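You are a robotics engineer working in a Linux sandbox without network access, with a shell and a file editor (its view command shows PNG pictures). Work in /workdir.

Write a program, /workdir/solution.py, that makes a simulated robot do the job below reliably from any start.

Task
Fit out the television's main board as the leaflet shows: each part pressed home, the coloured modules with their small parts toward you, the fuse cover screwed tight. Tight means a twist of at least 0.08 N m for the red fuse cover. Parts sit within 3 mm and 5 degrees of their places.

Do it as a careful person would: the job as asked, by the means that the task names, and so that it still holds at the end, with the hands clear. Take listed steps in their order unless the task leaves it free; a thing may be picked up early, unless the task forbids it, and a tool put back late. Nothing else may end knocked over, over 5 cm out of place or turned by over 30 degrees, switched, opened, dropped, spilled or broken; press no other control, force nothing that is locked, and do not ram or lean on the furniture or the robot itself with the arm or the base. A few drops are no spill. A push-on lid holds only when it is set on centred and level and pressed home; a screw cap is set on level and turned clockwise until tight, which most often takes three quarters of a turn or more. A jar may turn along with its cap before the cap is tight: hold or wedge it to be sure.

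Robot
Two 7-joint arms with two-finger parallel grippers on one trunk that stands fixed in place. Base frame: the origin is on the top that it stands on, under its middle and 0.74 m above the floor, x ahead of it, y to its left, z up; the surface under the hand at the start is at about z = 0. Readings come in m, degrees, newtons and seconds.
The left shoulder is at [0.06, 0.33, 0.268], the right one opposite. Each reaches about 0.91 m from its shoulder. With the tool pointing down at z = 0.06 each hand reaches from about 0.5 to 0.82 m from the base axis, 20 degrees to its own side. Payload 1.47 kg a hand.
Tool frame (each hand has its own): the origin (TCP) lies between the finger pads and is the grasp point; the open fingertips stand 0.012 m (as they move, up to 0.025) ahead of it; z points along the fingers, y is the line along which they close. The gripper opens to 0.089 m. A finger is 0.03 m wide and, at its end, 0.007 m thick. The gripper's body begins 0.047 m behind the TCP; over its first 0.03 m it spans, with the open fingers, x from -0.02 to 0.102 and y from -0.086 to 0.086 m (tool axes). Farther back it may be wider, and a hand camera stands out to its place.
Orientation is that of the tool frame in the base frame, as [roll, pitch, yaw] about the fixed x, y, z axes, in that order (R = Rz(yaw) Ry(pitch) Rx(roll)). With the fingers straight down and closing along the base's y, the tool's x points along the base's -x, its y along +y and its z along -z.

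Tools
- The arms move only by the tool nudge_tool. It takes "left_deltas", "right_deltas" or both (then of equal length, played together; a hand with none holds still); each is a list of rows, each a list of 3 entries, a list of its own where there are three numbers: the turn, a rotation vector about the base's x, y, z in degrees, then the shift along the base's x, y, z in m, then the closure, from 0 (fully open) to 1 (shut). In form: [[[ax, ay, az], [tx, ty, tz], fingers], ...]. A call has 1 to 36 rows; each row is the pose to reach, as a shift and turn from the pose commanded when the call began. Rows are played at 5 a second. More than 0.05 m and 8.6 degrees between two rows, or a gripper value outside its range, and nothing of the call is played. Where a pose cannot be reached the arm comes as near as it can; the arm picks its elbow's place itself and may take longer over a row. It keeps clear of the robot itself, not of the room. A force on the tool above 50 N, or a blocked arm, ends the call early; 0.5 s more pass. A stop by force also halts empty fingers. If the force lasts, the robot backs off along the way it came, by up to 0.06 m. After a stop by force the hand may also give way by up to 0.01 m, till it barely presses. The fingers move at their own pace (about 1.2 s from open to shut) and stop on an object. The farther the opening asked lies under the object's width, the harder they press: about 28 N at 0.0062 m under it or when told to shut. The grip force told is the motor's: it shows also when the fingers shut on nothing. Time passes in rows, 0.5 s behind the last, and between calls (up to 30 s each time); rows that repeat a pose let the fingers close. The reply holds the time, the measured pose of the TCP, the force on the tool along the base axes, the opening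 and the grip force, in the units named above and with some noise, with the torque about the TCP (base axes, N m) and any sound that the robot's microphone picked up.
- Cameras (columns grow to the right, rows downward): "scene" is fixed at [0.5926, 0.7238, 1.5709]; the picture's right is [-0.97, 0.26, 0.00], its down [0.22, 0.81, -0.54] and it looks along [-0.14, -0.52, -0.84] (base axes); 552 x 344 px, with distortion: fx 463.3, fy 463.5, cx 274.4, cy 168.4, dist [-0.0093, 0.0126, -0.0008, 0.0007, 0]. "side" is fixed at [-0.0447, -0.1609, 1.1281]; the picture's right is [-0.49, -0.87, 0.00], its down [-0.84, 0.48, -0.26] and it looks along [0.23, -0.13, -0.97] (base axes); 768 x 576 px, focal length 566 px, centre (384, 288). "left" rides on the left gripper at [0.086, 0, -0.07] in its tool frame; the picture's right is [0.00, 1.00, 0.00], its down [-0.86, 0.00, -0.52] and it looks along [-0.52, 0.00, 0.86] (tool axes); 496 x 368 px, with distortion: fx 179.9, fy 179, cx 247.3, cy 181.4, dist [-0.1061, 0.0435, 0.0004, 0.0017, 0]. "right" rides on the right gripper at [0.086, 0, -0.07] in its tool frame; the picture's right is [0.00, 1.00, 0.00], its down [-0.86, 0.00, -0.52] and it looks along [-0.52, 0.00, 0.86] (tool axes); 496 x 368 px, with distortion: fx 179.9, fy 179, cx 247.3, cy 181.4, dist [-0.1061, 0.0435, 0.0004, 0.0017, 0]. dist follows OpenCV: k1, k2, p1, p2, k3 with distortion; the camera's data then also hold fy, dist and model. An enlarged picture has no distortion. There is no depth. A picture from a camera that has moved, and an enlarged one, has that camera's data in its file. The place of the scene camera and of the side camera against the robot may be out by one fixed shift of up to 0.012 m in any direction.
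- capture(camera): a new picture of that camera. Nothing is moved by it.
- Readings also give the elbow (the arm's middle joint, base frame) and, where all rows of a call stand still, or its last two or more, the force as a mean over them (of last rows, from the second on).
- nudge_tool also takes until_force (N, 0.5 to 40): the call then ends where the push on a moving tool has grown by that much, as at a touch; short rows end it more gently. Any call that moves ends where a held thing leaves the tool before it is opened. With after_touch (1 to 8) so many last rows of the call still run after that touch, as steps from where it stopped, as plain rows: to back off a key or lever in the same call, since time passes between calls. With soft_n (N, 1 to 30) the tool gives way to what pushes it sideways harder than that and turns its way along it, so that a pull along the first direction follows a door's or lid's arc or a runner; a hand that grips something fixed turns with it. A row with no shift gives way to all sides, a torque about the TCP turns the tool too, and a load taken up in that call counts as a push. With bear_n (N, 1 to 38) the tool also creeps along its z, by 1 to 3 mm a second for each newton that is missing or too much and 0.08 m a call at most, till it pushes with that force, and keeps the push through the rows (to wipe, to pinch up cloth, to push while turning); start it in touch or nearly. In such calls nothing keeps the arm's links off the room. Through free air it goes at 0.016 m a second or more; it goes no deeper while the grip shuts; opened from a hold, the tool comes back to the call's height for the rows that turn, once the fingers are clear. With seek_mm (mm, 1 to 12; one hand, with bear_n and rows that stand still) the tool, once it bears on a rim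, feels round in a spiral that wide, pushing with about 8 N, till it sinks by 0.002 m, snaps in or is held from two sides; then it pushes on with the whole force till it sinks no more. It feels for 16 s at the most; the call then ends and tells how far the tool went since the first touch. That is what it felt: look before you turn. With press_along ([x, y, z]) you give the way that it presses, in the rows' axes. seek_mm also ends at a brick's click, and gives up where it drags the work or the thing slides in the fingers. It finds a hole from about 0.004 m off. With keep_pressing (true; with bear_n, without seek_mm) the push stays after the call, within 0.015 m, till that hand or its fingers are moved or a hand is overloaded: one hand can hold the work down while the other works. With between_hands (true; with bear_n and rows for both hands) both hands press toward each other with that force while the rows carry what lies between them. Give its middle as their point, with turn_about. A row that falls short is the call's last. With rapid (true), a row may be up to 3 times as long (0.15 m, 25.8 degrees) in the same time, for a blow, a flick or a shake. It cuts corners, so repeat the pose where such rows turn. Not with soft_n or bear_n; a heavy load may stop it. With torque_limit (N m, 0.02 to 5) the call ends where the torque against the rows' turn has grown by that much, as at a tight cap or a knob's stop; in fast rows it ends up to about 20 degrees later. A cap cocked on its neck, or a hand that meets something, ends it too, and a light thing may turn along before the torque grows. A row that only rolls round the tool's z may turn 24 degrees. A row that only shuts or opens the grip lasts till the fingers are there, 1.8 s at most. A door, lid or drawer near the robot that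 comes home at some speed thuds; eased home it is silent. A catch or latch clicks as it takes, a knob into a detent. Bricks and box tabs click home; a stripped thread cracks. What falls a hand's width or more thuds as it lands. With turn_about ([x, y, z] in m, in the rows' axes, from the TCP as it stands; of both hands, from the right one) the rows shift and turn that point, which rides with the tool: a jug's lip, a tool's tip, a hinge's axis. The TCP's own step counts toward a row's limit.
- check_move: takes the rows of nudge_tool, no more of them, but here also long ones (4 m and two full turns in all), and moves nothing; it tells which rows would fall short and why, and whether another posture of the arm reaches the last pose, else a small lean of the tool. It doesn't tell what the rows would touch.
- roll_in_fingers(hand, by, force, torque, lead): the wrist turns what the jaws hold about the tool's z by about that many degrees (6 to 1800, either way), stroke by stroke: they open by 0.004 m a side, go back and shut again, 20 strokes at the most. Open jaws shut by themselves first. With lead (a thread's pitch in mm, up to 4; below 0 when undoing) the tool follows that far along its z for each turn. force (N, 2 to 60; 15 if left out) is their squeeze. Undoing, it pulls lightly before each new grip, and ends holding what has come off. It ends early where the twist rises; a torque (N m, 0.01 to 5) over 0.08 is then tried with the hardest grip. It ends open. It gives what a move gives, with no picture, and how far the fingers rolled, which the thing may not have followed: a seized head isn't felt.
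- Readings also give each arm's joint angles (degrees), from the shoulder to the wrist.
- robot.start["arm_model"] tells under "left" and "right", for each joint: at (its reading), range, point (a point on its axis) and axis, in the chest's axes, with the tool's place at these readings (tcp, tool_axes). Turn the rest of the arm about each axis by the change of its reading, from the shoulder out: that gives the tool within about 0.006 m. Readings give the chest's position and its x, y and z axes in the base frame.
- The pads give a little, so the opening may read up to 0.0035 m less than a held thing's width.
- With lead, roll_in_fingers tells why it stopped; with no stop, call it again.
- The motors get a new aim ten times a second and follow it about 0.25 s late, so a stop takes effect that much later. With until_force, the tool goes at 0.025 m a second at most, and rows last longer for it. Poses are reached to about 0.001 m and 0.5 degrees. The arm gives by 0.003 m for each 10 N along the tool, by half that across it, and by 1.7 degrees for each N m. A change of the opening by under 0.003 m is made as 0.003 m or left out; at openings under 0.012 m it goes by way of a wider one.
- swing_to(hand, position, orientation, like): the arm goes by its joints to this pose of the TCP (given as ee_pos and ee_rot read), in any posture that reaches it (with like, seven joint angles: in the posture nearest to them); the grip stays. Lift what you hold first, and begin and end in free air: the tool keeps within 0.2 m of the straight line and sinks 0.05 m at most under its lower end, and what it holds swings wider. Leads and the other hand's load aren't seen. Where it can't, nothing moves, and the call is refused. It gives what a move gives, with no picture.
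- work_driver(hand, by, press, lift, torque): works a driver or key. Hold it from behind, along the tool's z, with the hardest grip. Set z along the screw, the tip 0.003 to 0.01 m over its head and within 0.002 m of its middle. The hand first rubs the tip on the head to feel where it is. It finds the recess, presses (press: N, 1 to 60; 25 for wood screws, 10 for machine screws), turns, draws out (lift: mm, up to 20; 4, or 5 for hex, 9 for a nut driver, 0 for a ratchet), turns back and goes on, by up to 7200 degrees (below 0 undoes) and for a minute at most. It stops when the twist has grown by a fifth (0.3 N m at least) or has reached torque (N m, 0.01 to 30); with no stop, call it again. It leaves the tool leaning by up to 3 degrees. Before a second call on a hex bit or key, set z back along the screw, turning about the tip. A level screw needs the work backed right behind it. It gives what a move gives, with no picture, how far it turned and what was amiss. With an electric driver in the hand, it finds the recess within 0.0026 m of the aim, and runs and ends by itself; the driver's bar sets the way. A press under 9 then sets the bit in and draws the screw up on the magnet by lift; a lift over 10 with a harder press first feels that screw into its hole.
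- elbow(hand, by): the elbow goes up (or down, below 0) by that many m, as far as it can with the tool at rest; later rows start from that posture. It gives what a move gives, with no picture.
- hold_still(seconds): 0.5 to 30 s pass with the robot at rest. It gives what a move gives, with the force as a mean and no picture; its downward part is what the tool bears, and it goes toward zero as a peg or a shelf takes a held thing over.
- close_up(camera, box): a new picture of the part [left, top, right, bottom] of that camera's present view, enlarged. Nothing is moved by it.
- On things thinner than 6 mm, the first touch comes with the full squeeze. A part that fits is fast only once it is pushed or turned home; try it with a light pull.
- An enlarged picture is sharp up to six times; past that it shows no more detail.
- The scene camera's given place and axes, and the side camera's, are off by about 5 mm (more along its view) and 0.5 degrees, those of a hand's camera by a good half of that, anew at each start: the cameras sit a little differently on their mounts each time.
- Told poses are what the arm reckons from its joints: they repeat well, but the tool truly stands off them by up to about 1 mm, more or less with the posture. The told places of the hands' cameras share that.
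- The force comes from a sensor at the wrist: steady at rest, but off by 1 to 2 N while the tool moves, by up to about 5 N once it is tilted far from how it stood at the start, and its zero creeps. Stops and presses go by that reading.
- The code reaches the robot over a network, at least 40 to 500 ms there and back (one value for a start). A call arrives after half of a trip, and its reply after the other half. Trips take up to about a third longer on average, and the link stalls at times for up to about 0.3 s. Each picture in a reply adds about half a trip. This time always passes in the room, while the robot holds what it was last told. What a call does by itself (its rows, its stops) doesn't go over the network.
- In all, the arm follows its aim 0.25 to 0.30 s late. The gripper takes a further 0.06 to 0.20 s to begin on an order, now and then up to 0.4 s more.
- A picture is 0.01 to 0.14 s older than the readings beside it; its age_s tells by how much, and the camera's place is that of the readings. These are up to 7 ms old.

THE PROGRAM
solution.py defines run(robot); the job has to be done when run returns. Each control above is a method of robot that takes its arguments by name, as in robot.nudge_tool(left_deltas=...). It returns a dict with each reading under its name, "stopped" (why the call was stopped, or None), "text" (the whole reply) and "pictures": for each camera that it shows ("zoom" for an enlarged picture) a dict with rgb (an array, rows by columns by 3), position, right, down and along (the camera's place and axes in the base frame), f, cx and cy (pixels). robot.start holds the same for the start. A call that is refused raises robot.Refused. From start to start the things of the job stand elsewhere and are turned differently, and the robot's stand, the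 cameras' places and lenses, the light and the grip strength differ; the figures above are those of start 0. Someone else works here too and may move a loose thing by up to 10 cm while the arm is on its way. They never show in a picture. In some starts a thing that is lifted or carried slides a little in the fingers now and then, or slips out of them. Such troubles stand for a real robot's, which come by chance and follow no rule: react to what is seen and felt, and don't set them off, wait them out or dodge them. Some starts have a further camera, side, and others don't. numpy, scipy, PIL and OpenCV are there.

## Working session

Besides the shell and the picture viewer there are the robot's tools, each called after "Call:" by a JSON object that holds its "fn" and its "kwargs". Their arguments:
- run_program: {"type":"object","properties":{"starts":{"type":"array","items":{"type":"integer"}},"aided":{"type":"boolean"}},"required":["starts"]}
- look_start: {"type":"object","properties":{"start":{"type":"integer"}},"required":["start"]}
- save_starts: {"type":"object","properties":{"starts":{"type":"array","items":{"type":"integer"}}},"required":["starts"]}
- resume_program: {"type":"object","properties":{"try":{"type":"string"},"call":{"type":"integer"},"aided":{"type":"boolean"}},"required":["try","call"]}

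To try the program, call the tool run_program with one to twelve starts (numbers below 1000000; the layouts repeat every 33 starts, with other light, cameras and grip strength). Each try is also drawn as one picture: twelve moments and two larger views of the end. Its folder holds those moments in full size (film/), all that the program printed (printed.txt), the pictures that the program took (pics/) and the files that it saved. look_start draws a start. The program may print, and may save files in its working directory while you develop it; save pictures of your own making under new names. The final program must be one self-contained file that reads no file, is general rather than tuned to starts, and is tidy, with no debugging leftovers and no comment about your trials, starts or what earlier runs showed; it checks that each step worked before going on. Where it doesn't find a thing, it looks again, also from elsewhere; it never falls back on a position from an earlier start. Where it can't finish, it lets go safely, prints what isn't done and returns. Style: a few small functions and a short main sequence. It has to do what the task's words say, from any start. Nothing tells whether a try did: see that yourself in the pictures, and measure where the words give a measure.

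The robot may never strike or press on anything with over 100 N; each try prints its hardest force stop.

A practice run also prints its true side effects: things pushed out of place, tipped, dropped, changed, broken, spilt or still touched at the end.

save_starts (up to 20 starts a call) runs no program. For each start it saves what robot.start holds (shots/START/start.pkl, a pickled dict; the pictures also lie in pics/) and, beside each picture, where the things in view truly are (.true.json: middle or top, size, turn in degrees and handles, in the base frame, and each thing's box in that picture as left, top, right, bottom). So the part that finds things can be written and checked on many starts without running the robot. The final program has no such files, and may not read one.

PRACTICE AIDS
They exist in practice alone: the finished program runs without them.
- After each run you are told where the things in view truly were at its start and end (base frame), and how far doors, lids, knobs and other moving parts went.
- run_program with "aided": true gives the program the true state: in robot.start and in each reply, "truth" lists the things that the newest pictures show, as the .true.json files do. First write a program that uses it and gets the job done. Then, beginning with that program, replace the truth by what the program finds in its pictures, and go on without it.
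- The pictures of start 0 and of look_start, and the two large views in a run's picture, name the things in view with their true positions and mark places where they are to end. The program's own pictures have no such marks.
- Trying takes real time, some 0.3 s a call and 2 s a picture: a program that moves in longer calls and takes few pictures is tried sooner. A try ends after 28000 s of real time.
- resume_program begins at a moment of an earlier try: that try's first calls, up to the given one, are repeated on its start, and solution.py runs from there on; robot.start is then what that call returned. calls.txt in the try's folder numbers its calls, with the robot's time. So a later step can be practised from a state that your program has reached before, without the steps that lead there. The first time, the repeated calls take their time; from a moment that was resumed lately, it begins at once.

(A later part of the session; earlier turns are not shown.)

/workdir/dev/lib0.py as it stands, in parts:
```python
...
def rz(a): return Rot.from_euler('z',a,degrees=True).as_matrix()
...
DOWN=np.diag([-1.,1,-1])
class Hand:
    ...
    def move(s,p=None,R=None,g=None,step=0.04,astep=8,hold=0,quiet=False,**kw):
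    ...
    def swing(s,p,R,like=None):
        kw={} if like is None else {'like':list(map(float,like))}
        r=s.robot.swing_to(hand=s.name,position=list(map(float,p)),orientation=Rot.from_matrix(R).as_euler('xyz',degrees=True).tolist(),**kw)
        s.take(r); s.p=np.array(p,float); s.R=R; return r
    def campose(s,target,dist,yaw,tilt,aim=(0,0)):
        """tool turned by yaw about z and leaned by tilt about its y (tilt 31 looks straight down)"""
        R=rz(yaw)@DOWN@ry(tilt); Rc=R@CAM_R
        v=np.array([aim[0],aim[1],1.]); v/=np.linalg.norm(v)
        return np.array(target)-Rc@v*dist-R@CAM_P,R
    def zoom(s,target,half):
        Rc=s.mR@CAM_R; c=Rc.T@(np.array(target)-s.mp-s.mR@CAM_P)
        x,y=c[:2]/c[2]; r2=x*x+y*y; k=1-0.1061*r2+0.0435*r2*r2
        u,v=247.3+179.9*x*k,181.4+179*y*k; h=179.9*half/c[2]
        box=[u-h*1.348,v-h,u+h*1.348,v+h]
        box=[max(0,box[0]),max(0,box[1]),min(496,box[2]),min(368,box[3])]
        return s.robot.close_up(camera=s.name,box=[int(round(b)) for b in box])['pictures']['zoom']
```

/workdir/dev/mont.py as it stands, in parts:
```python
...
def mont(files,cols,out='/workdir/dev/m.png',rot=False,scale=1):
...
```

View /workdir/dev/m.png

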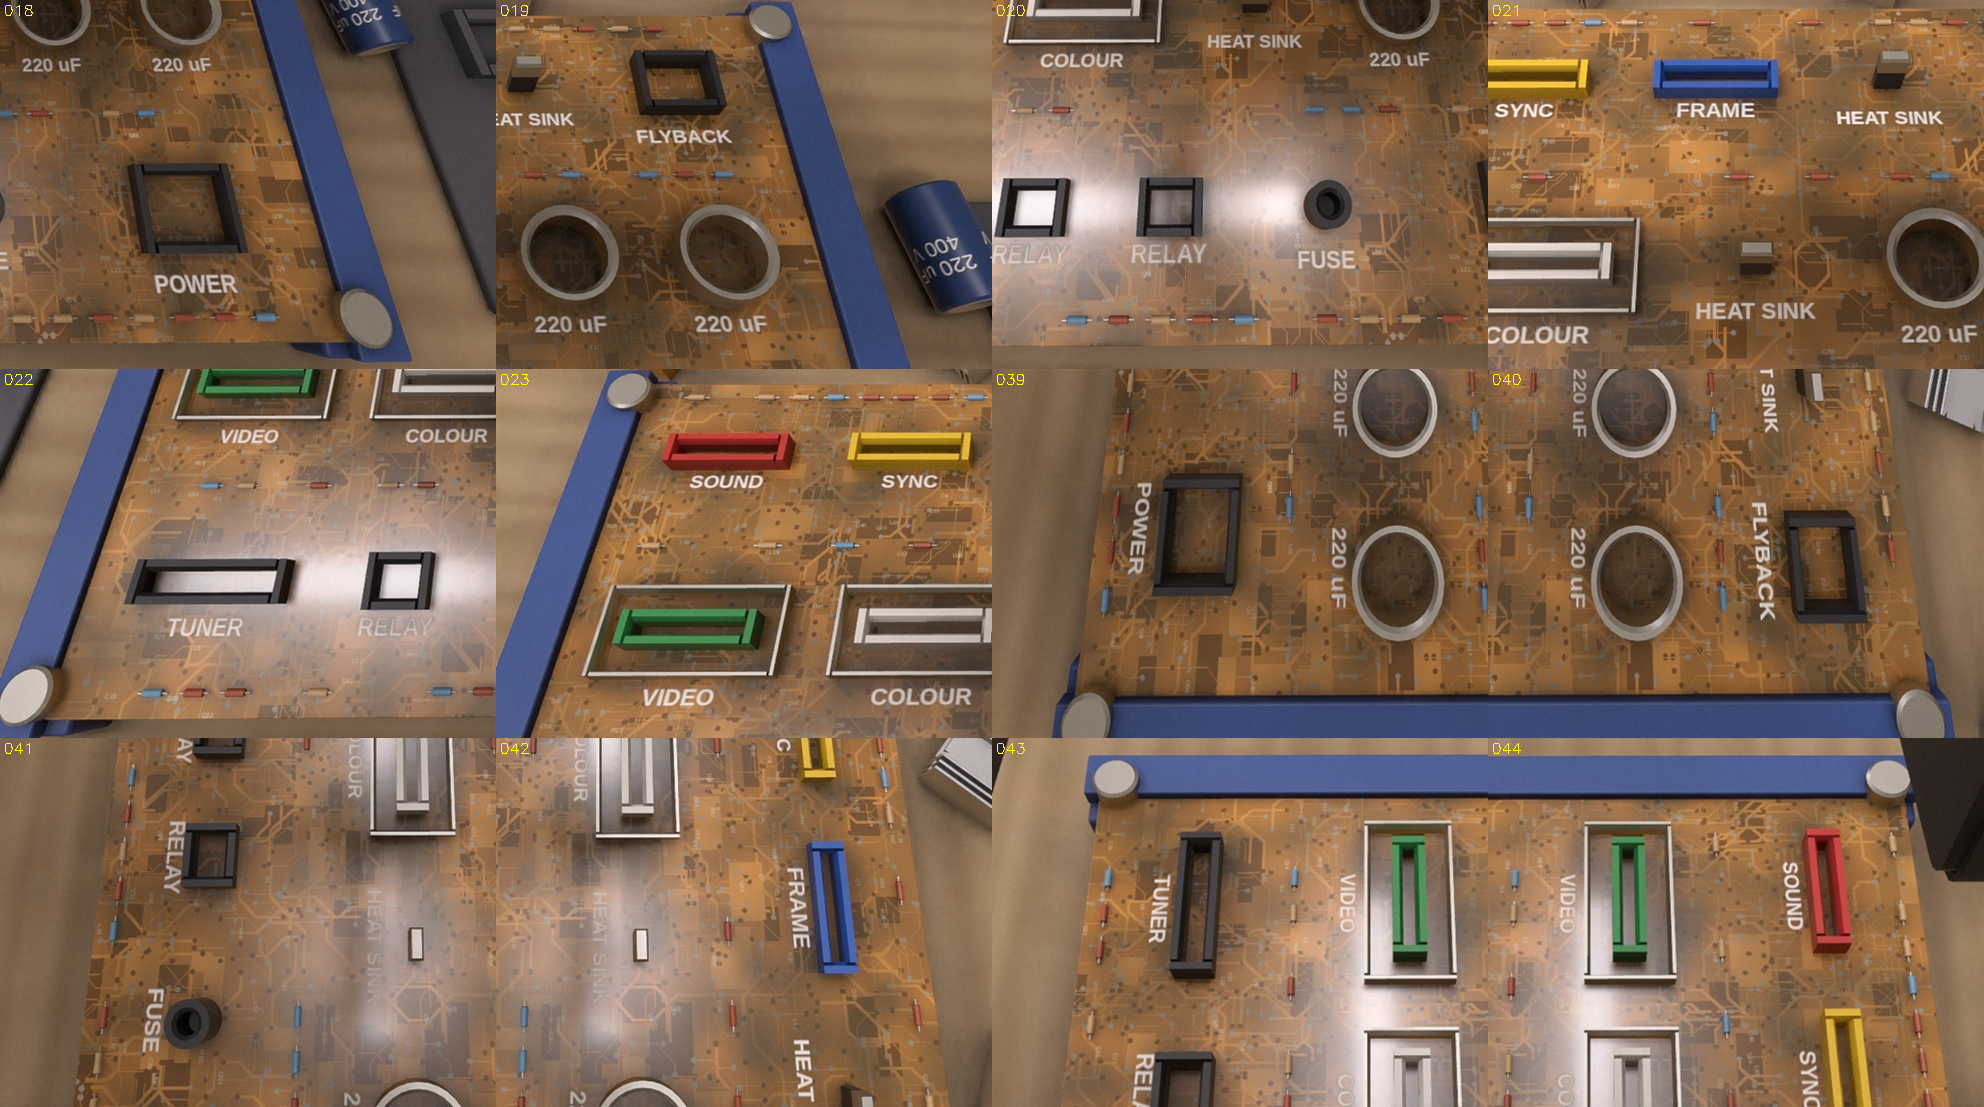

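View /workdir/dev/m2.png

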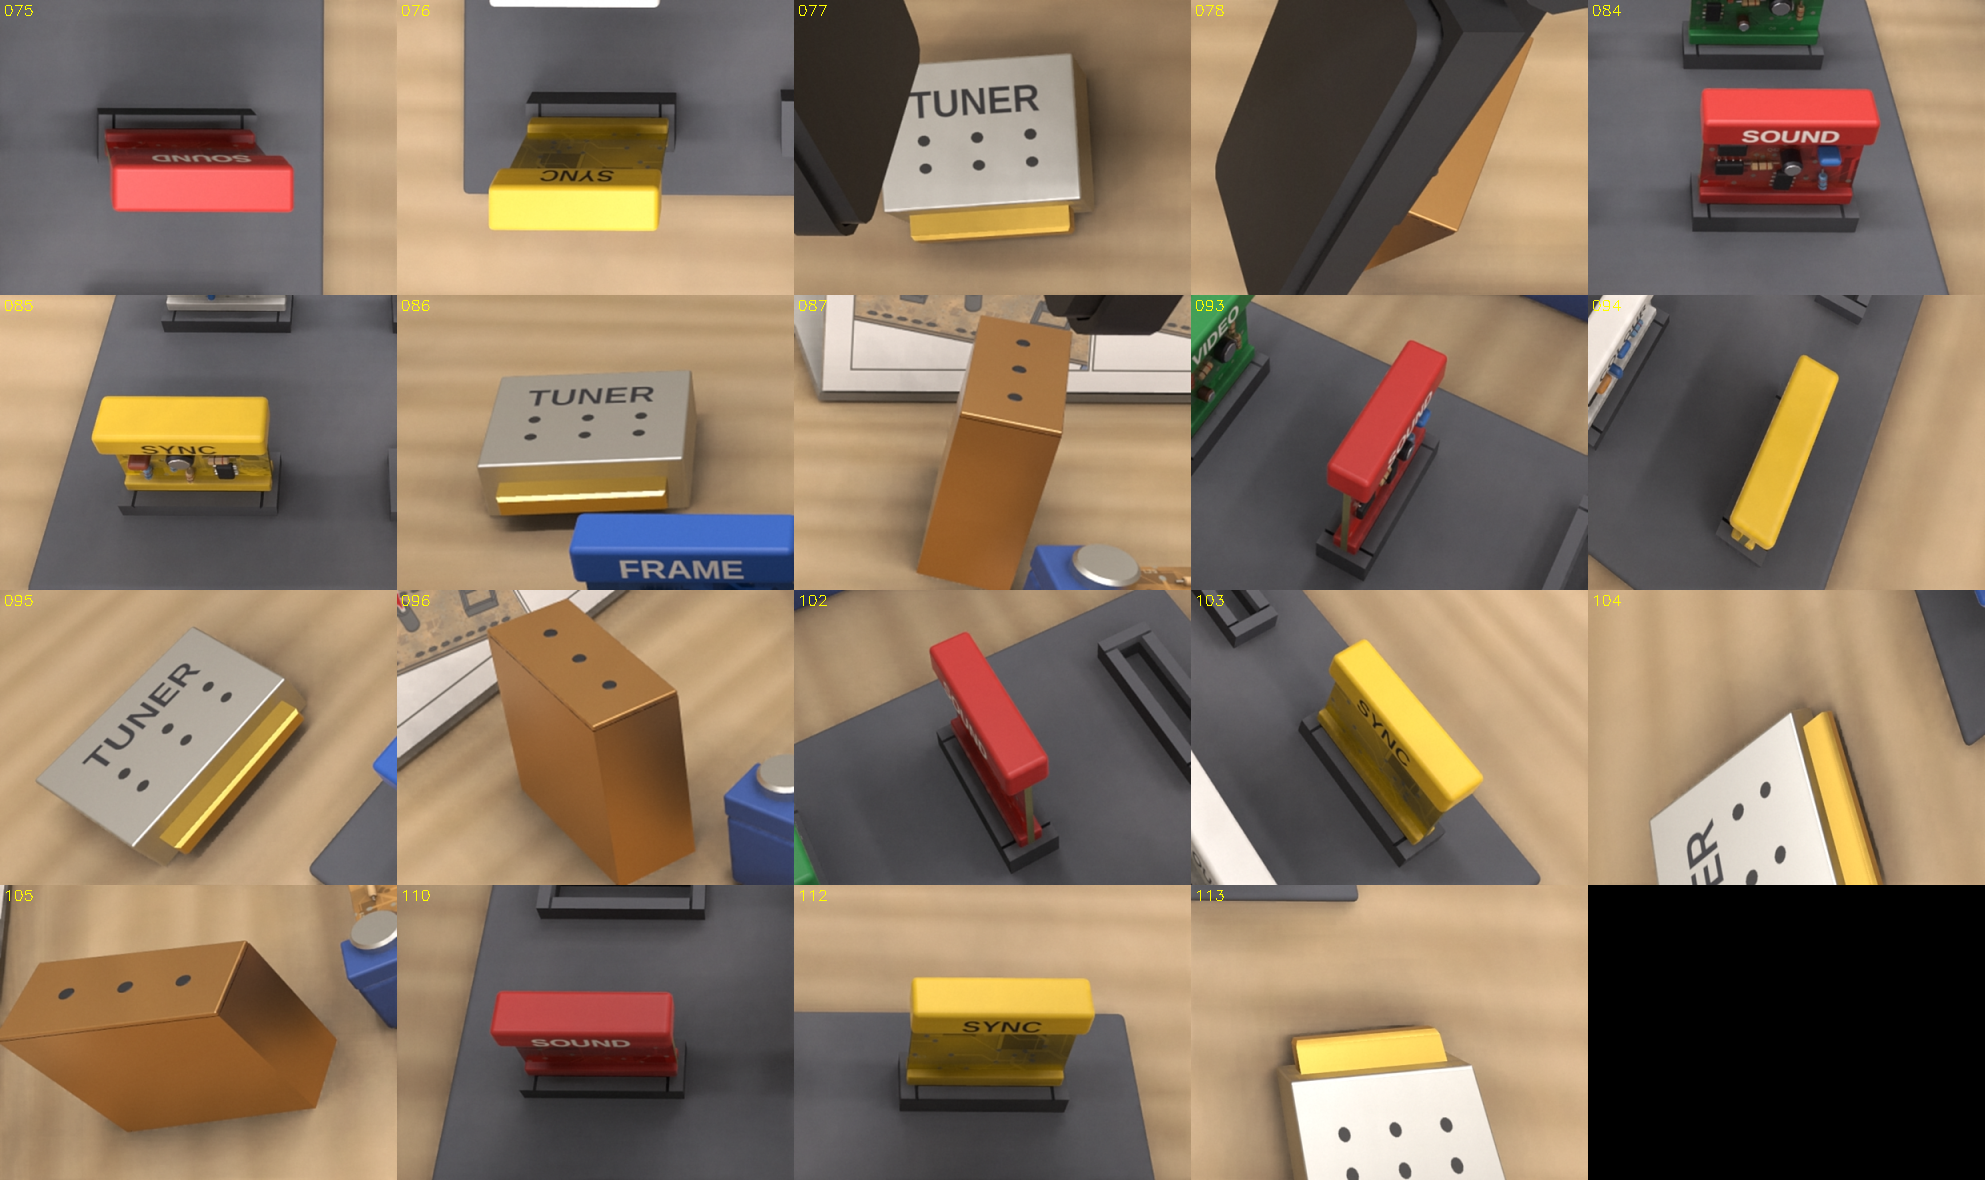

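```bash
cd /workdir; cat > dev/ba.py <<'EOF'
import json,glob,cv2,numpy as np,pickle,sys
from scipy.spatial.transform import Rotation as Rot
from scipy.optimize import least_squares
from scipy.sparse import lil_matrix
np.set_printoptions(precision=4,suppress=True,linewidth=200)
def load(f):
    d=json.load(open(f[:-4]+'.json')); d['rgb']=cv2.imread(f)[...,::-1].copy()
    R=np.column_stack([d['right'],d['down'],d['along']]); u,_,v=np.linalg.svd(R); d['R']=u@v; d['p']=np.array(d['position']); d['file']=f
    return d
def rays(d,uv): return np.column_stack([(uv[:,0]-d['cx'])/d['f'],(uv[:,1]-d['cy'])/d.get('fy',d['f']),np.ones(len(uv))])
if __name__=='__main__':
    F=sorted(glob.glob('runs/007_start0/pics/*zoom.png'))[:36]
    V=[load(f) for f in F]; sift=cv2.SIFT_create(contrastThreshold=0.02)
    print({k:v for k,v in V[0].items() if k!='rgb'})
    Z=0.03;S=4000
    for d in V:
        K=np.array([[d['f'],0,d['cx']],[0,d['f'],d['cy']],[0,0,1]])
        A=np.array([[0,-1/S,0.42],[-1/S,0,-0.1],[0,0,Z]])-np.outer(d['p'],[0,0,1])
        H=K@d['R'].T@A; g=cv2.warpPerspective(cv2.cvtColor(d['rgb'],cv2.COLOR_RGB2GRAY),H,(1600,960),flags=cv2.WARP_INVERSE_MAP|cv2.INTER_CUBIC)
        m=cv2.erode((g>0).astype(np.uint8),np.ones((15,15))); k,de=sift.detectAndCompute(g,m)
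        xy=np.array([a.pt for a in k]); h=np.column_stack([xy,np.ones(len(xy))])@H.T; d['uv']=h[:,:2]/h[:,2:]; d['xy']=xy; d['de']=de
    M=[]
    for i in range(36):
        for j in range(i+1,36):
            if i//6==j//6: continue
            ms=[a for a,b in cv2.BFMatcher().knnMatch(V[i]['de'],V[j]['de'],k=2) if a.distance<.75*b.distance and np.linalg.norm(V[i]['xy'][a.queryIdx]-V[j]['xy'][a.trainIdx])<80]
            if len(ms)<25: continue
            a=np.array([m.queryIdx for m in ms]);b=np.array([m.trainIdx for m in ms])
            H,inl=cv2.findHomography(V[i]['xy'][a],V[j]['xy'][b],cv2.RANSAC,1.0); inl=inl.ravel()>0
            if inl.sum()>20: M.append((i,j,V[i]['uv'][a[inl]],V[j]['uv'][b[inl]]))
    print(len(M),sum(len(m[2]) for m in M))
    def cam(x,i,per):
        d=V[i//6*6]; R=d['R']@Rot.from_rotvec(x[:3]).as_matrix(); p=d['p']+d['R']@x[3:6]
        if per: e=x[8+i//6*6:14+i//6*6]; R=Rot.from_rotvec(e[:3]).as_matrix()@R; p=p+e[3:]
        return R,p
    def hit(x,i,uv,per):
        R,p=cam(x,i,per); r=rays(V[i],uv+per*0); r[:,:2]*=1+x[7]*per; r=r@R.T; return p[:2]+r[:,:2]*((x[6]-p[2])/r[:,2:])
    for per in (0,1):
        def res(x): return np.concatenate([(hit(x,i,a,per)-hit(x,j,b,per)).ravel()*1000 for i,j,a,b in M]+[(x[8:].reshape(-1,6)*[1000,1000,1000,1000,1000,1000]).ravel()*0.3])
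        x0=np.zeros(8+36*per); x0[6]=Z
        s=least_squares(res,x0,loss='soft_l1',f_scale=0.2,x_scale=1e-3); x=s.x
        print('rms',np.sqrt(np.mean(s.fun**2)),'rot deg',np.degrees(x[:3]),'t mm',x[3:6]*1000,'z',x[6],'fscale',x[7])
        if per: print(np.column_stack([np.degrees(x[8:].reshape(-1,6)[:,:3]),x[8:].reshape(-1,6)[:,3:]*1000]))
    for i,d in enumerate(V):
        d['R'],d['p']=cam(x,i,1) if i%6 else (d['R'],d['p']); d.pop('de')
    for i in range(0,36,6): V[i]['R'],V[i]['p']=V[i+1]['R'],V[i+1]['p']
    pickle.dump((V,x),open('dev/boardviews.pkl','wb'))
EOF
time python3 dev/ba.py
```

```text
{'position': [0.3773, -0.3001, 0.2895], 'right': [-0.002, 1.0, 0.0006], 'down': [1.0, 0.002, 0.0021], 'along': [0.0021, 0.0006, -1.0], 'f': 719.0, 'cx': 600.5, 'cy': 532.3, 'age_s': 0.051, 'R': array([[-0.002 ,  1.    ,  0.0021],
       [ 1.    ,  0.002 ,  0.0006],
       [ 0.0006,  0.0021, -1.    ]]), 'p': array([ 0.3773, -0.3001,  0.2895]), 'file': 'runs/007_start0/pics/007_zoom.png'}
337 78245
rms 0.22143990742638187 rot deg [ 0.4348 -0.1554  0.192 ] t mm [ -3.5454 -12.5676  46.5326] z 0.02957616055053928 fscale 0.0
rms 0.0012469681604682442 rot deg [ 0.364  -0.1534  0.0608] t mm [  0.1978 -77.2926 258.7575] z 0.03052237421630555 fscale 0.0019282457514036753
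[[-0.     -0.     -0.     -0.0567  0.171  -0.0431]
 [ 0.     -0.     -0.      0.2923  0.1771  0.2001]
 [-0.     -0.      0.      0.2016 -0.513   0.0839]
 [-0.     -0.      0.      0.4008 -0.7537 -0.5226]
 [ 0.      0.      0.     -0.3709  0.3558 -0.3275]
 [-0.      0.      0.     -0.5484  0.2762  0.6722]]
real	1m47.914s
user	2m40.535s
sys	0m3.311s
```

```bash
cd /workdir; python3 - <<'EOF'
s=open('dev/ba.py').read()
s=s.replace("M.append((i,j,V[i]['uv'][a[inl]],V[j]['uv'][b[inl]]))","k=np.flatnonzero(inl)[::max(1,inl.sum()//30)]; M.append((i,j,V[i]['uv'][a[k]],V[j]['uv'][b[k]]))")
s=s.replace("(hit(x,i,a,per)-hit(x,j,b,per)).ravel()*1000 for","(hit(x,i,a,per)-hit(x,j,b,per)).ravel()*250/(C[i//6][1][2]+C[j//6][1][2]-2*x[6])*2 for")
s=s.replace("def res(x): return","def res(x):\n          C[:]=[cam(x,i*6,per) for i in range(6)]\n          return").replace("R,p=cam(x,i,per); r=rays","R,p=C[i//6]; r=rays").replace("    for per in (0,1):","    C=[]\n    for per in (0,1):")
open('dev/ba.py','w').write(s)
EOF
time python3 dev/ba.py | tail -9
```

```text
337 11836
rms 0.22701212230210283 rot deg [ 0.4103 -0.1954  0.3039] t mm [-4.2294 -0.3233  5.8337] z 0.02950558922064467 fscale 0.0
rms 0.0774520453176027 rot deg [ 0.3631 -0.1137 -0.0602] t mm [-3.892  -6.2529 23.7039] z 0.029326827736875963 fscale 0.0005816224653614326
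[[-0.1341 -0.033  -0.0892 -0.016  -0.0374 -0.2543]
 [-0.1    -0.0565 -0.076  -0.1418  0.0743  0.1589]
 [-0.0931  0.0106  0.0077  0.3096  0.1477 -0.0772]
 [-0.0546  0.0591  0.0201 -0.0125 -0.2668 -0.1379]
 [-0.124   0.1082  0.0152 -0.037   0.0773  0.1501]
 [ 0.0076  0.0192  0.047  -0.0772 -0.0098  0.152 ]]
real	1m10.342s
user	2m1.204s
sys	0m1.237s
```

```bash
cd /workdir; cat > dev/s4.py <<'EOF'
def run(robot):
    R=Hand(robot,'right'); L=Hand(robot,'left')
    L.move([0.3,0.3,0.3])
    B=np.array([0.30,-0.30,0.03])
    log=[]
    for z in (0.13,0.24):
        for x,y in ((0.28,-0.42),(0.42,-0.42),(0.42,-0.3),(0.28,-0.3),(0.28,-0.18),(0.42,-0.18)):
            R.move([x,y,z],DOWN,hold=1)
            pic=robot.close_up(camera='right',box=[100,0,396,200])['pictures']['zoom']
            print(R.mR.T@(pic['position']-R.mp),R.mR.T@pic['right'],R.q)
    # own fingers at several openings, over bare wood
    R.move([0.3,-0.42,0.25]); R.move([0.40,-0.62,0.2],DOWN)
    for g in (0,0.33,0.66,1):
        R.move(g=g,hold=8); print('open',g,R.w)
        robot.capture(camera='right')
    R.move([0.35,-0.3,0.30],g=0)
    # the other hand looks at the gripper
    Q=rz(0)@DOWN
    R.move([0.33,-0.17,0.16],DOWN)
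    p,Q=L.campose([0.33,-0.17,0.21],0.30,-90,-45,aim=(0,-0.25)); print(p)
    L.swing(p,Q); L.move(hold=1)
    for yaw,gs in ((0,(0,1)),(90,(0,0.33,0.66,0.85,1)),(180,(0,))):
        for g in gs:
            R.move(R=rz(yaw)@DOWN,g=g,hold=8); print(yaw,g,R.w,R.mp,R.q)
            log.append(R.r)
            L.zoom([0.33,-0.17,0.22],0.10)
            L.zoom([0.33,-0.17,0.17],0.05)
    robot.capture(camera='left')
    pickle.dump(log,open('griplog.pkl','wb'))
EOF
cat dev/lib0.py dev/s4.py > solution.py
```

```text
(no output)
```

Call:
{"fn": "run_program", "kwargs": {"starts": [0]}}

```text
start 0: the program ran to its end; ended at 79 s after 64 calls; force stops 0; side effects: none; picture: runs/008_start0/film.png
truly, at the start (base frame, m): long fuse middle [0.237, -0.675, 0.022], turned -90.0 degrees; copper shield can middle [0.037, -0.096, 0.027], turned 6.0 degrees; copper shield can middle [0.466, -0.112, 0.027], turned -21.0 degrees; red plug-in module middle [0.297, -0.008, 0.032], turned -90.0 degrees; yellow plug-in module middle [0.237, 0.078, 0.032], turned -90.0 degrees; blue plug-in module middle [0.357, 0.078, 0.032], turned -90.0 degrees; green plug-in module middle [0.357, -0.008, 0.032], turned -90.0 degrees; white plug-in module middle [0.297, 0.078, 0.032], turned -90.0 degrees; tuner module middle [0.44, 0.119, 0.009], turned 94.0 degrees; orange relay middle [0.094, -0.433, 0.009], turned 73.0 degrees; orange relay middle [0.556, -0.543, 0.009], turned 178.0 degrees; flyback transformer middle [0.528, -0.655, 0.016], turned -70.0 degrees; power transformer middle [0.116, -0.67, 0.018], turned -19.0 degrees; smoothing capacitor middle [0.325, -0.511, 0.012], turned -81.0 degrees; smoothing capacitor middle [0.464, -0.471, 0.012],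 turned 134.0 degrees; heat sink middle [0.456, -0.244, 0.009], turned 50.0 degrees
truly, at the end (base frame, m): copper shield can middle [0.037, -0.096, 0.027], turned 6.0 degrees; copper shield can middle [0.466, -0.112, 0.027], turned -21.0 degrees; red plug-in module middle [0.297, -0.008, 0.032], turned -90.0 degrees; yellow plug-in module middle [0.237, 0.078, 0.032], turned -90.0 degrees; blue plug-in module middle [0.357, 0.078, 0.032], turned -90.0 degrees; green plug-in module middle [0.357, -0.008, 0.032], turned -90.0 degrees; white plug-in module middle [0.297, 0.078, 0.032], turned -90.0 degrees; tuner module middle [0.44, 0.119, 0.009], turned 94.0 degrees; orange relay middle [0.094, -0.433, 0.009], turned 73.0 degrees; orange relay middle [0.556, -0.543, 0.009], turned 178.0 degrees; flyback transformer middle [0.528, -0.655, 0.016], turned -70.0 degrees; power transformer middle [0.116, -0.67, 0.018], turned -19.0 degrees; smoothing capacitor middle [0.325, -0.511, 0.012], turned -81.0 degrees; smoothing capacitor middle [0.464, -0.471, 0.012], turned 134.0 degrees; heat sink middle [0.456, -0.244, 0.009], turned 50.0 degrees; heat sink middle [0.455, -0.362, 0.009], turned 158.0 degrees
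[ 0.0857 -0.0001 -0.0703] [-0.0002  1.     -0.0015] [-47.6 -46.7  28.1 168.4  24.2  57.2 138.8]
[ 0.086  -0.0002 -0.0709] [-0.0007  1.     -0.0016] [-58.4 -14.   44.3 145.1  13.8  45.9 155.4]
[ 0.0858 -0.0003 -0.0709] [-0.0006  1.     -0.0023] [-49.5 -20.4  54.3 146.7  22.5  47.8 167.5]
[ 0.0857 -0.0001 -0.0708] [-0.0012  1.     -0.0008] [-26.3 -56.6  37.4 169.9  34.3  64.8 160.4]
[ 0.0856 -0.     -0.0707] [-0.0019  1.     -0.0011] [-25.6 -62.2  59.  160.2  52.3  73.5 171.9]
[ 0.0859 -0.0001 -0.0708] [-0.0008  1.     -0.0026] [-61.4 -41.8  79.  138.4  48.1  61.9 166.2]
[ 0.0857 -0.0006 -0.0708] [-0.0009  1.     -0.001 ] [-56.9 -56.   25.6 153.3  21.5  80.6 134.4]
[ 0.0857 -0.0002 -0.0707] [-0.0016  1.     -0.0017] [-64.9 -28.1  44.2 133.6  20.8  68.7 147.9]
[ 0.0857  0.0003 -0.0707] [-0.0019  1.     -0.001 ] [-56.5 -37.   50.9 134.7  29.3  73.  158.8]
[ 0.0858 -0.0001 -0.0708] [-0.0005  1.     -0.0009] [-39.9 -66.2  32.3 154.   29.5  88.6 153.6]
[ 0.0856 -0.0002 -0.0706] [-0.0016  1.     -0.0027] [-36.7 -72.1  46.  146.3  43.6  96.4 167. ]
[ 0.0859 -0.0003 -0.0705] [-0.0005  1.     -0.0017] [-61.5 -51.5  63.9 127.5  45.1  84.  164.3]
open 0 0.0889
open 0.33 0.0601
open 0.66 0.0299
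open 1 0.0
[ 0.33   -0.0151  0.3615]
0 0 0.0889 [ 0.3297 -0.1698  0.1603] [-43.6 -65.1  63.3 148.4  55.   81.8 164.6]
0 1 0.0 [ 0.3297 -0.1698  0.1602] [-43.6 -65.1  63.3 148.4  55.   81.8 164.6]
90 0 0.0889 [ 0.33   -0.1694  0.1599] [-32.  -48.6  57.7 150.2  43.1  68.1  85.1]
90 0.33 0.0601 [ 0.33   -0.1694  0.1599] [-32.  -48.6  57.7 150.2  43.1  68.1  85.1]
90 0.66 0.0299 [ 0.33   -0.1694  0.1598] [-32.  -48.6  57.7 150.2  43.1  68.1  85.1]
90 0.85 0.0128 [ 0.33   -0.1694  0.1598] [-32.  -48.6  57.8 150.2  43.1  68.1  85.1]
90 1 0.0 [ 0.33   -0.1695  0.1596] [-32.  -48.6  57.8 150.2  43.1  68.1  85.1]
180 0 0.0889 [ 0.3296 -0.1699  0.16  ] [-14.9 -35.5  44.  152.2  28.3  58.4   7.5]
```

```bash
cd /workdir; ls runs/008_start0 ; ls runs/008_start0/pics | grep png | sed 's/.png//' | tr '\n' ' '; python3 - <<'EOF'
import sys; sys.path.insert(0,'dev')
from mont import *
F=sorted(glob.glob('runs/008_start0/pics/*zoom.png'))[12:]
G=sorted(glob.glob('runs/008_start0/pics/*right.png'))[1:]
mont(G+F[0:2]+F[4:8]+F[12:15]+F[8:9]+F[3:4]+F[9:10],4,rot=False)
EOF
```

```text
calls.txt
film
film.png
griplog.pkl
pics
printed.txt
solution.py
000_left 000_right 000_scene 000_side 003_zoom 006_zoom 008_zoom 010_zoom 012_zoom 015_zoom 017_zoom 019_zoom 022_zoom 024_zoom 026_zoom 028_zoom 034_right 036_right 039_right 041_right 049_zoom 050_zoom 053_zoom 054_zoom 056_zoom 057_zoom 060_zoom 061_zoom 063_zoom 064_zoom 067_zoom 068_zoom 070_zoom 071_zoom 074_zoom 075_zoom 076_left 
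```

View /workdir/dev/m.png

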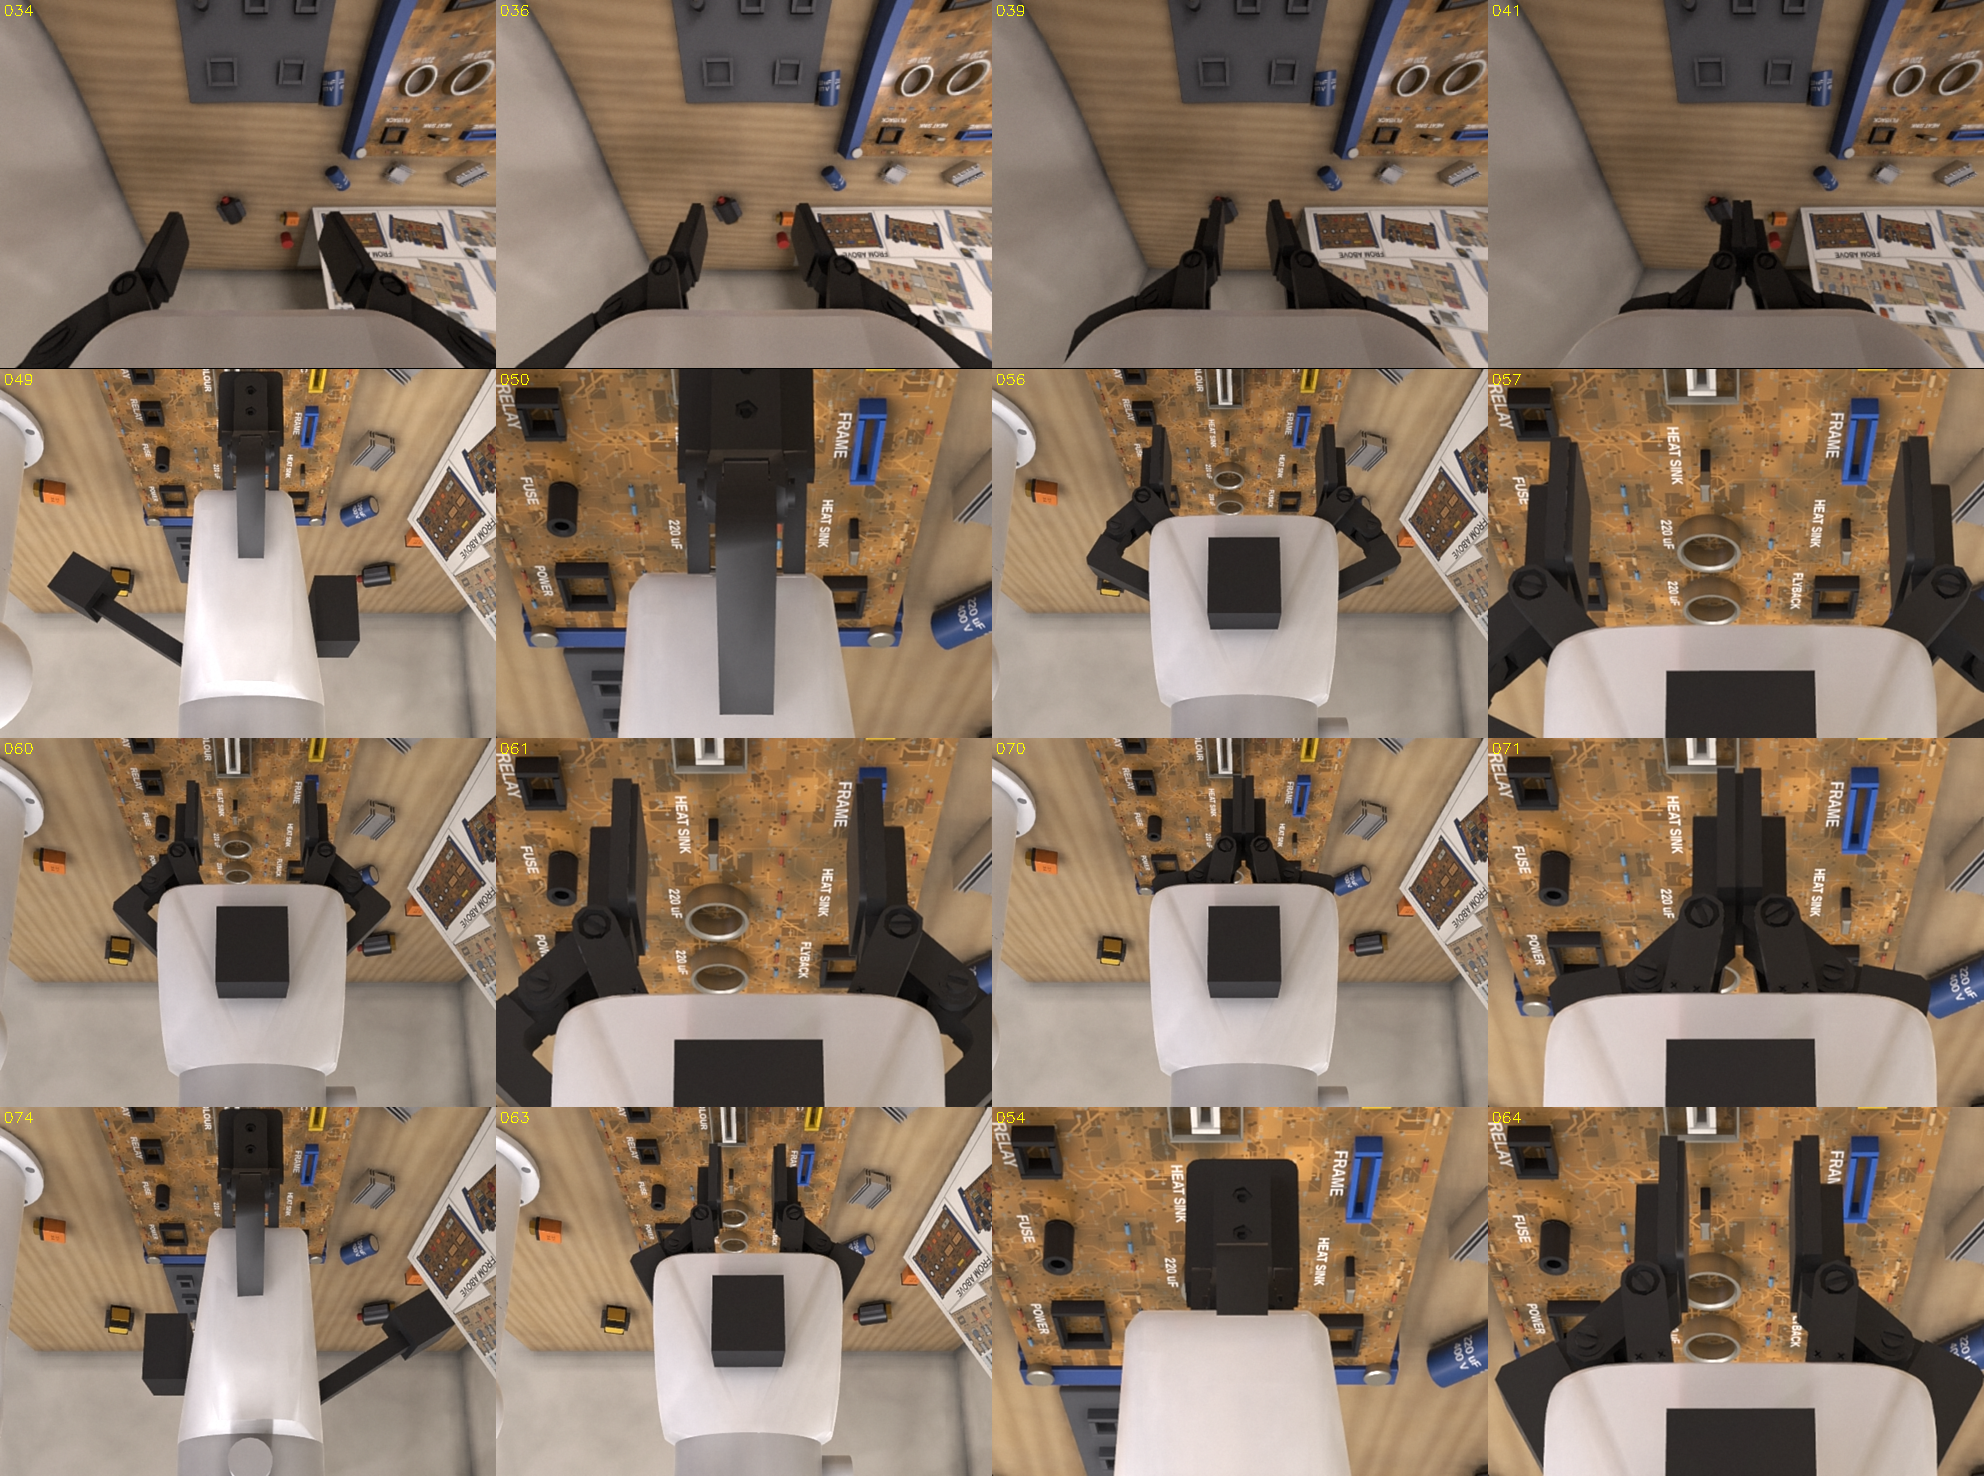

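```bash
cd /workdir; cat > dev/ba2.py <<'EOF'
import sys; sys.path.insert(0,'dev')
from ba import *
F=sorted(glob.glob('runs/007_start0/pics/*zoom.png'))[:36]; G=sorted(glob.glob('runs/008_start0/pics/*zoom.png'))[:12]
V=[load(f) for f in F+G]; grp=[i//6 for i in range(36)]+list(range(6,18)); first=[grp.index(g) for g in range(18)]
sift=cv2.SIFT_create(contrastThreshold=0.02); Z=0.03;S=2500
for d in V:
    K=np.array([[d['f'],0,d['cx']],[0,d['f'],d['cy']],[0,0,1]])
    A=np.array([[0,-1/S,0.42],[-1/S,0,-0.1],[0,0,Z]])-np.outer(d['p'],[0,0,1])
    H=K@d['R'].T@A; g=cv2.warpPerspective(cv2.cvtColor(d['rgb'],cv2.COLOR_RGB2GRAY),H,(1000,600),flags=cv2.WARP_INVERSE_MAP|cv2.INTER_CUBIC)
    m=cv2.erode((g>0).astype(np.uint8),np.ones((15,15))); k,de=sift.detectAndCompute(g,m)
    xy=np.array([a.pt for a in k]); h=np.column_stack([xy,np.ones(len(xy))])@H.T; d['uv']=h[:,:2]/h[:,2:]; d['xy']=xy; d['de']=de
I,J,A,B=[],[],[],[]
for i in range(48):
    for j in range(i+1,48):
        if grp[i]==grp[j]: continue
        ms=[a for a,b in cv2.BFMatcher().knnMatch(V[i]['de'],V[j]['de'],k=2) if a.distance<.75*b.distance and np.linalg.norm(V[i]['xy'][a.queryIdx]-V[j]['xy'][a.trainIdx])<50]
        if len(ms)<25: continue
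        a=np.array([m.queryIdx for m in ms]);b=np.array([m.trainIdx for m in ms])
        H,inl=cv2.findHomography(V[i]['xy'][a],V[j]['xy'][b],cv2.RANSAC,0.7); inl=inl.ravel()>0
        if inl.sum()>20:
            k=np.flatnonzero(inl)[::max(1,inl.sum()//20)]
            I+=[grp[i]]*len(k);J+=[grp[j]]*len(k);A+=list(rays(V[i],V[i]['uv'][a[k]]));B+=list(rays(V[j],V[j]['uv'][b[k]]))
I,J,A,B=map(np.array,(I,J,A,B)); print(len(I),np.bincount(np.r_[I,J]))
R0=np.array([V[i]['R'] for i in first]);P0=np.array([V[i]['p'] for i in first])
def cams(x):
    e=x[8:].reshape(-1,6); return Rot.from_rotvec(e[:,:3]).as_matrix()@R0@Rot.from_rotvec(x[:3]).as_matrix(),P0+R0@x[3:6]+e[:,3:]
def res(x):
    R,P=cams(x); sc=np.array([1+x[7],1+x[7],1])
    def hit(I,A): r=np.einsum('nij,nj->ni',R[I],A*sc); return P[I,:2]+r[:,:2]*((x[6]-P[I,2:])/r[:,2:])
    return np.r_[((hit(I,A)-hit(J,B))*500/(P[I,2:]+P[J,2:]-2*x[6])).ravel(),x[8:]*300,x[7]*1e4]
x0=np.zeros(8+108);x0[6]=Z
s=least_squares(res,x0,loss='soft_l1',f_scale=0.2,x_scale=1e-3,max_nfev=15); x=s.x
print('rms',np.sqrt(np.mean(s.fun**2)),'rot deg',np.degrees(x[:3]),'t mm',x[3:6]*1000,'z',x[6],'fscale',x[7])
print(np.column_stack([np.degrees(x[8:].reshape(-1,6)[:,:3]),x[8:].reshape(-1,6)[:,3:]*1000]).round(2))
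R,P=cams(x)
for i,d in enumerate(V): d['R'],d['p']=R[grp[i]],P[grp[i]]; d.pop('de')
pickle.dump((V,x),open('dev/boardviews.pkl','wb'))
EOF
time python3 dev/ba2.py
```

```text
16305 [3918 4022 3569 3259 3426 3845  811  688 1002 1025  791  802  769  891 1089  916  796  991]
rms 0.10619578328803794 rot deg [ 0.2902 -0.1344 -0.2055] t mm [-4.2277  1.3757 -1.4874] z 0.029055896641996808 fscale 4.4446253995130986e-05
[[-0.11  0.02 -0.15 -0.17 -0.23 -0.13]
 [-0.01  0.01 -0.1  -0.41 -0.29  0.23]
 [-0.09  0.09 -0.03  0.19 -0.1   0.  ]
 [-0.13  0.11 -0.02 -0.11 -0.44  0.  ]
 [-0.22  0.09 -0.03 -0.04 -0.13  0.3 ]
 [-0.08 -0.   -0.01 -0.27 -0.08  0.18]
 [-0.04  0.    0.04 -0.01 -0.24  0.14]
 [ 0.01 -0.08  0.08  0.27  0.64 -0.11]
 [-0.01 -0.06  0.08 -0.12  0.37 -0.18]
 [-0.06 -0.05 -0.   -0.17 -0.35 -0.06]
 [-0.09 -0.01 -0.02 -0.19 -0.21 -0.13]
 [-0.05 -0.02  0.   -0.24  0.06 -0.36]
 [-0.01 -0.01  0.    0.15  0.15 -0.02]
 [-0.02 -0.04  0.03  0.06  0.55  0.07]
 [-0.03 -0.02  0.03  0.11  0.19 -0.16]
 [-0.02 -0.01 -0.03  0.28 -0.34 -0.05]
 [-0.03 -0.01 -0.02  0.15 -0.25  0.25]
 [ 0.    0.04 -0.03  0.27  0.29 -0.02]]
real	1m5.345s
user	2m0.111s
sys	0m1.297s
```

```bash
cd /workdir; cat > dev/ortho.py <<'EOF'
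import sys; sys.path.insert(0,'/workdir/dev')
from ba import *
def rect(d,O,U,W,size,S):
    """picture of the plane O + U*col/S + W*row/S"""
    K=np.array([[d['f'],0,d['cx']],[0,d['f'],d['cy']],[0,0,1]])
    H=K@d['R'].T@np.column_stack([np.array(U)/S,np.array(W)/S,np.array(O)-d['p']])
    return cv2.warpPerspective(d['rgb'][...,::-1],H,size,flags=cv2.WARP_INVERSE_MAP|cv2.INTER_CUBIC)
def grid(im,S,u0,du,w0,dw,step=0.01,lab=2):
    im=im.copy(); o=im.copy(); h,w=im.shape[:2]
    for k in range(-200,200):
        c=int(round((k*step-u0)*du*S)); r=int(round((k*step-w0)*dw*S))
        if 0<=c<w: cv2.line(o,(c,0),(c,h),(255,255,0),1)
        if 0<=r<h: cv2.line(o,(0,r),(w,r),(255,255,0),1)
    im=cv2.addWeighted(im,.75,o,.25,0)
    for k in range(-200,200,lab):
        c=int(round((k*step-u0)*du*S)); r=int(round((k*step-w0)*dw*S))
        if 0<=c<w: cv2.putText(im,str(int(round(k*step*1000))),(c-10,12),0,.4,(0,255,255),1)
        if 0<=r<h: cv2.putText(im,str(int(round(k*step*1000))),(0,r+4),0,.4,(0,255,255),1)
    return im
if __name__=='__main__':
    V,x=pickle.load(open('dev/boardviews.pkl','rb')); S=5000
    st=np.array([rect(d,[0.41,-0.1,0.036],[0,-1,0],[-1,0,0],(2000,1100),S) for d in V[:36]])
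    n=(st.max(-1)==0).sum(0); st.sort(0); idx=np.minimum(n+(36-n)//2,35)
    im=np.take_along_axis(st,idx[None,...,None].repeat(3,-1),0)[0]
    cv2.imwrite('dev/m.png',grid(im,S,0.2,-1,0.11,-1))
EOF
python3 dev/ortho.py
```

```text
(no output)
```

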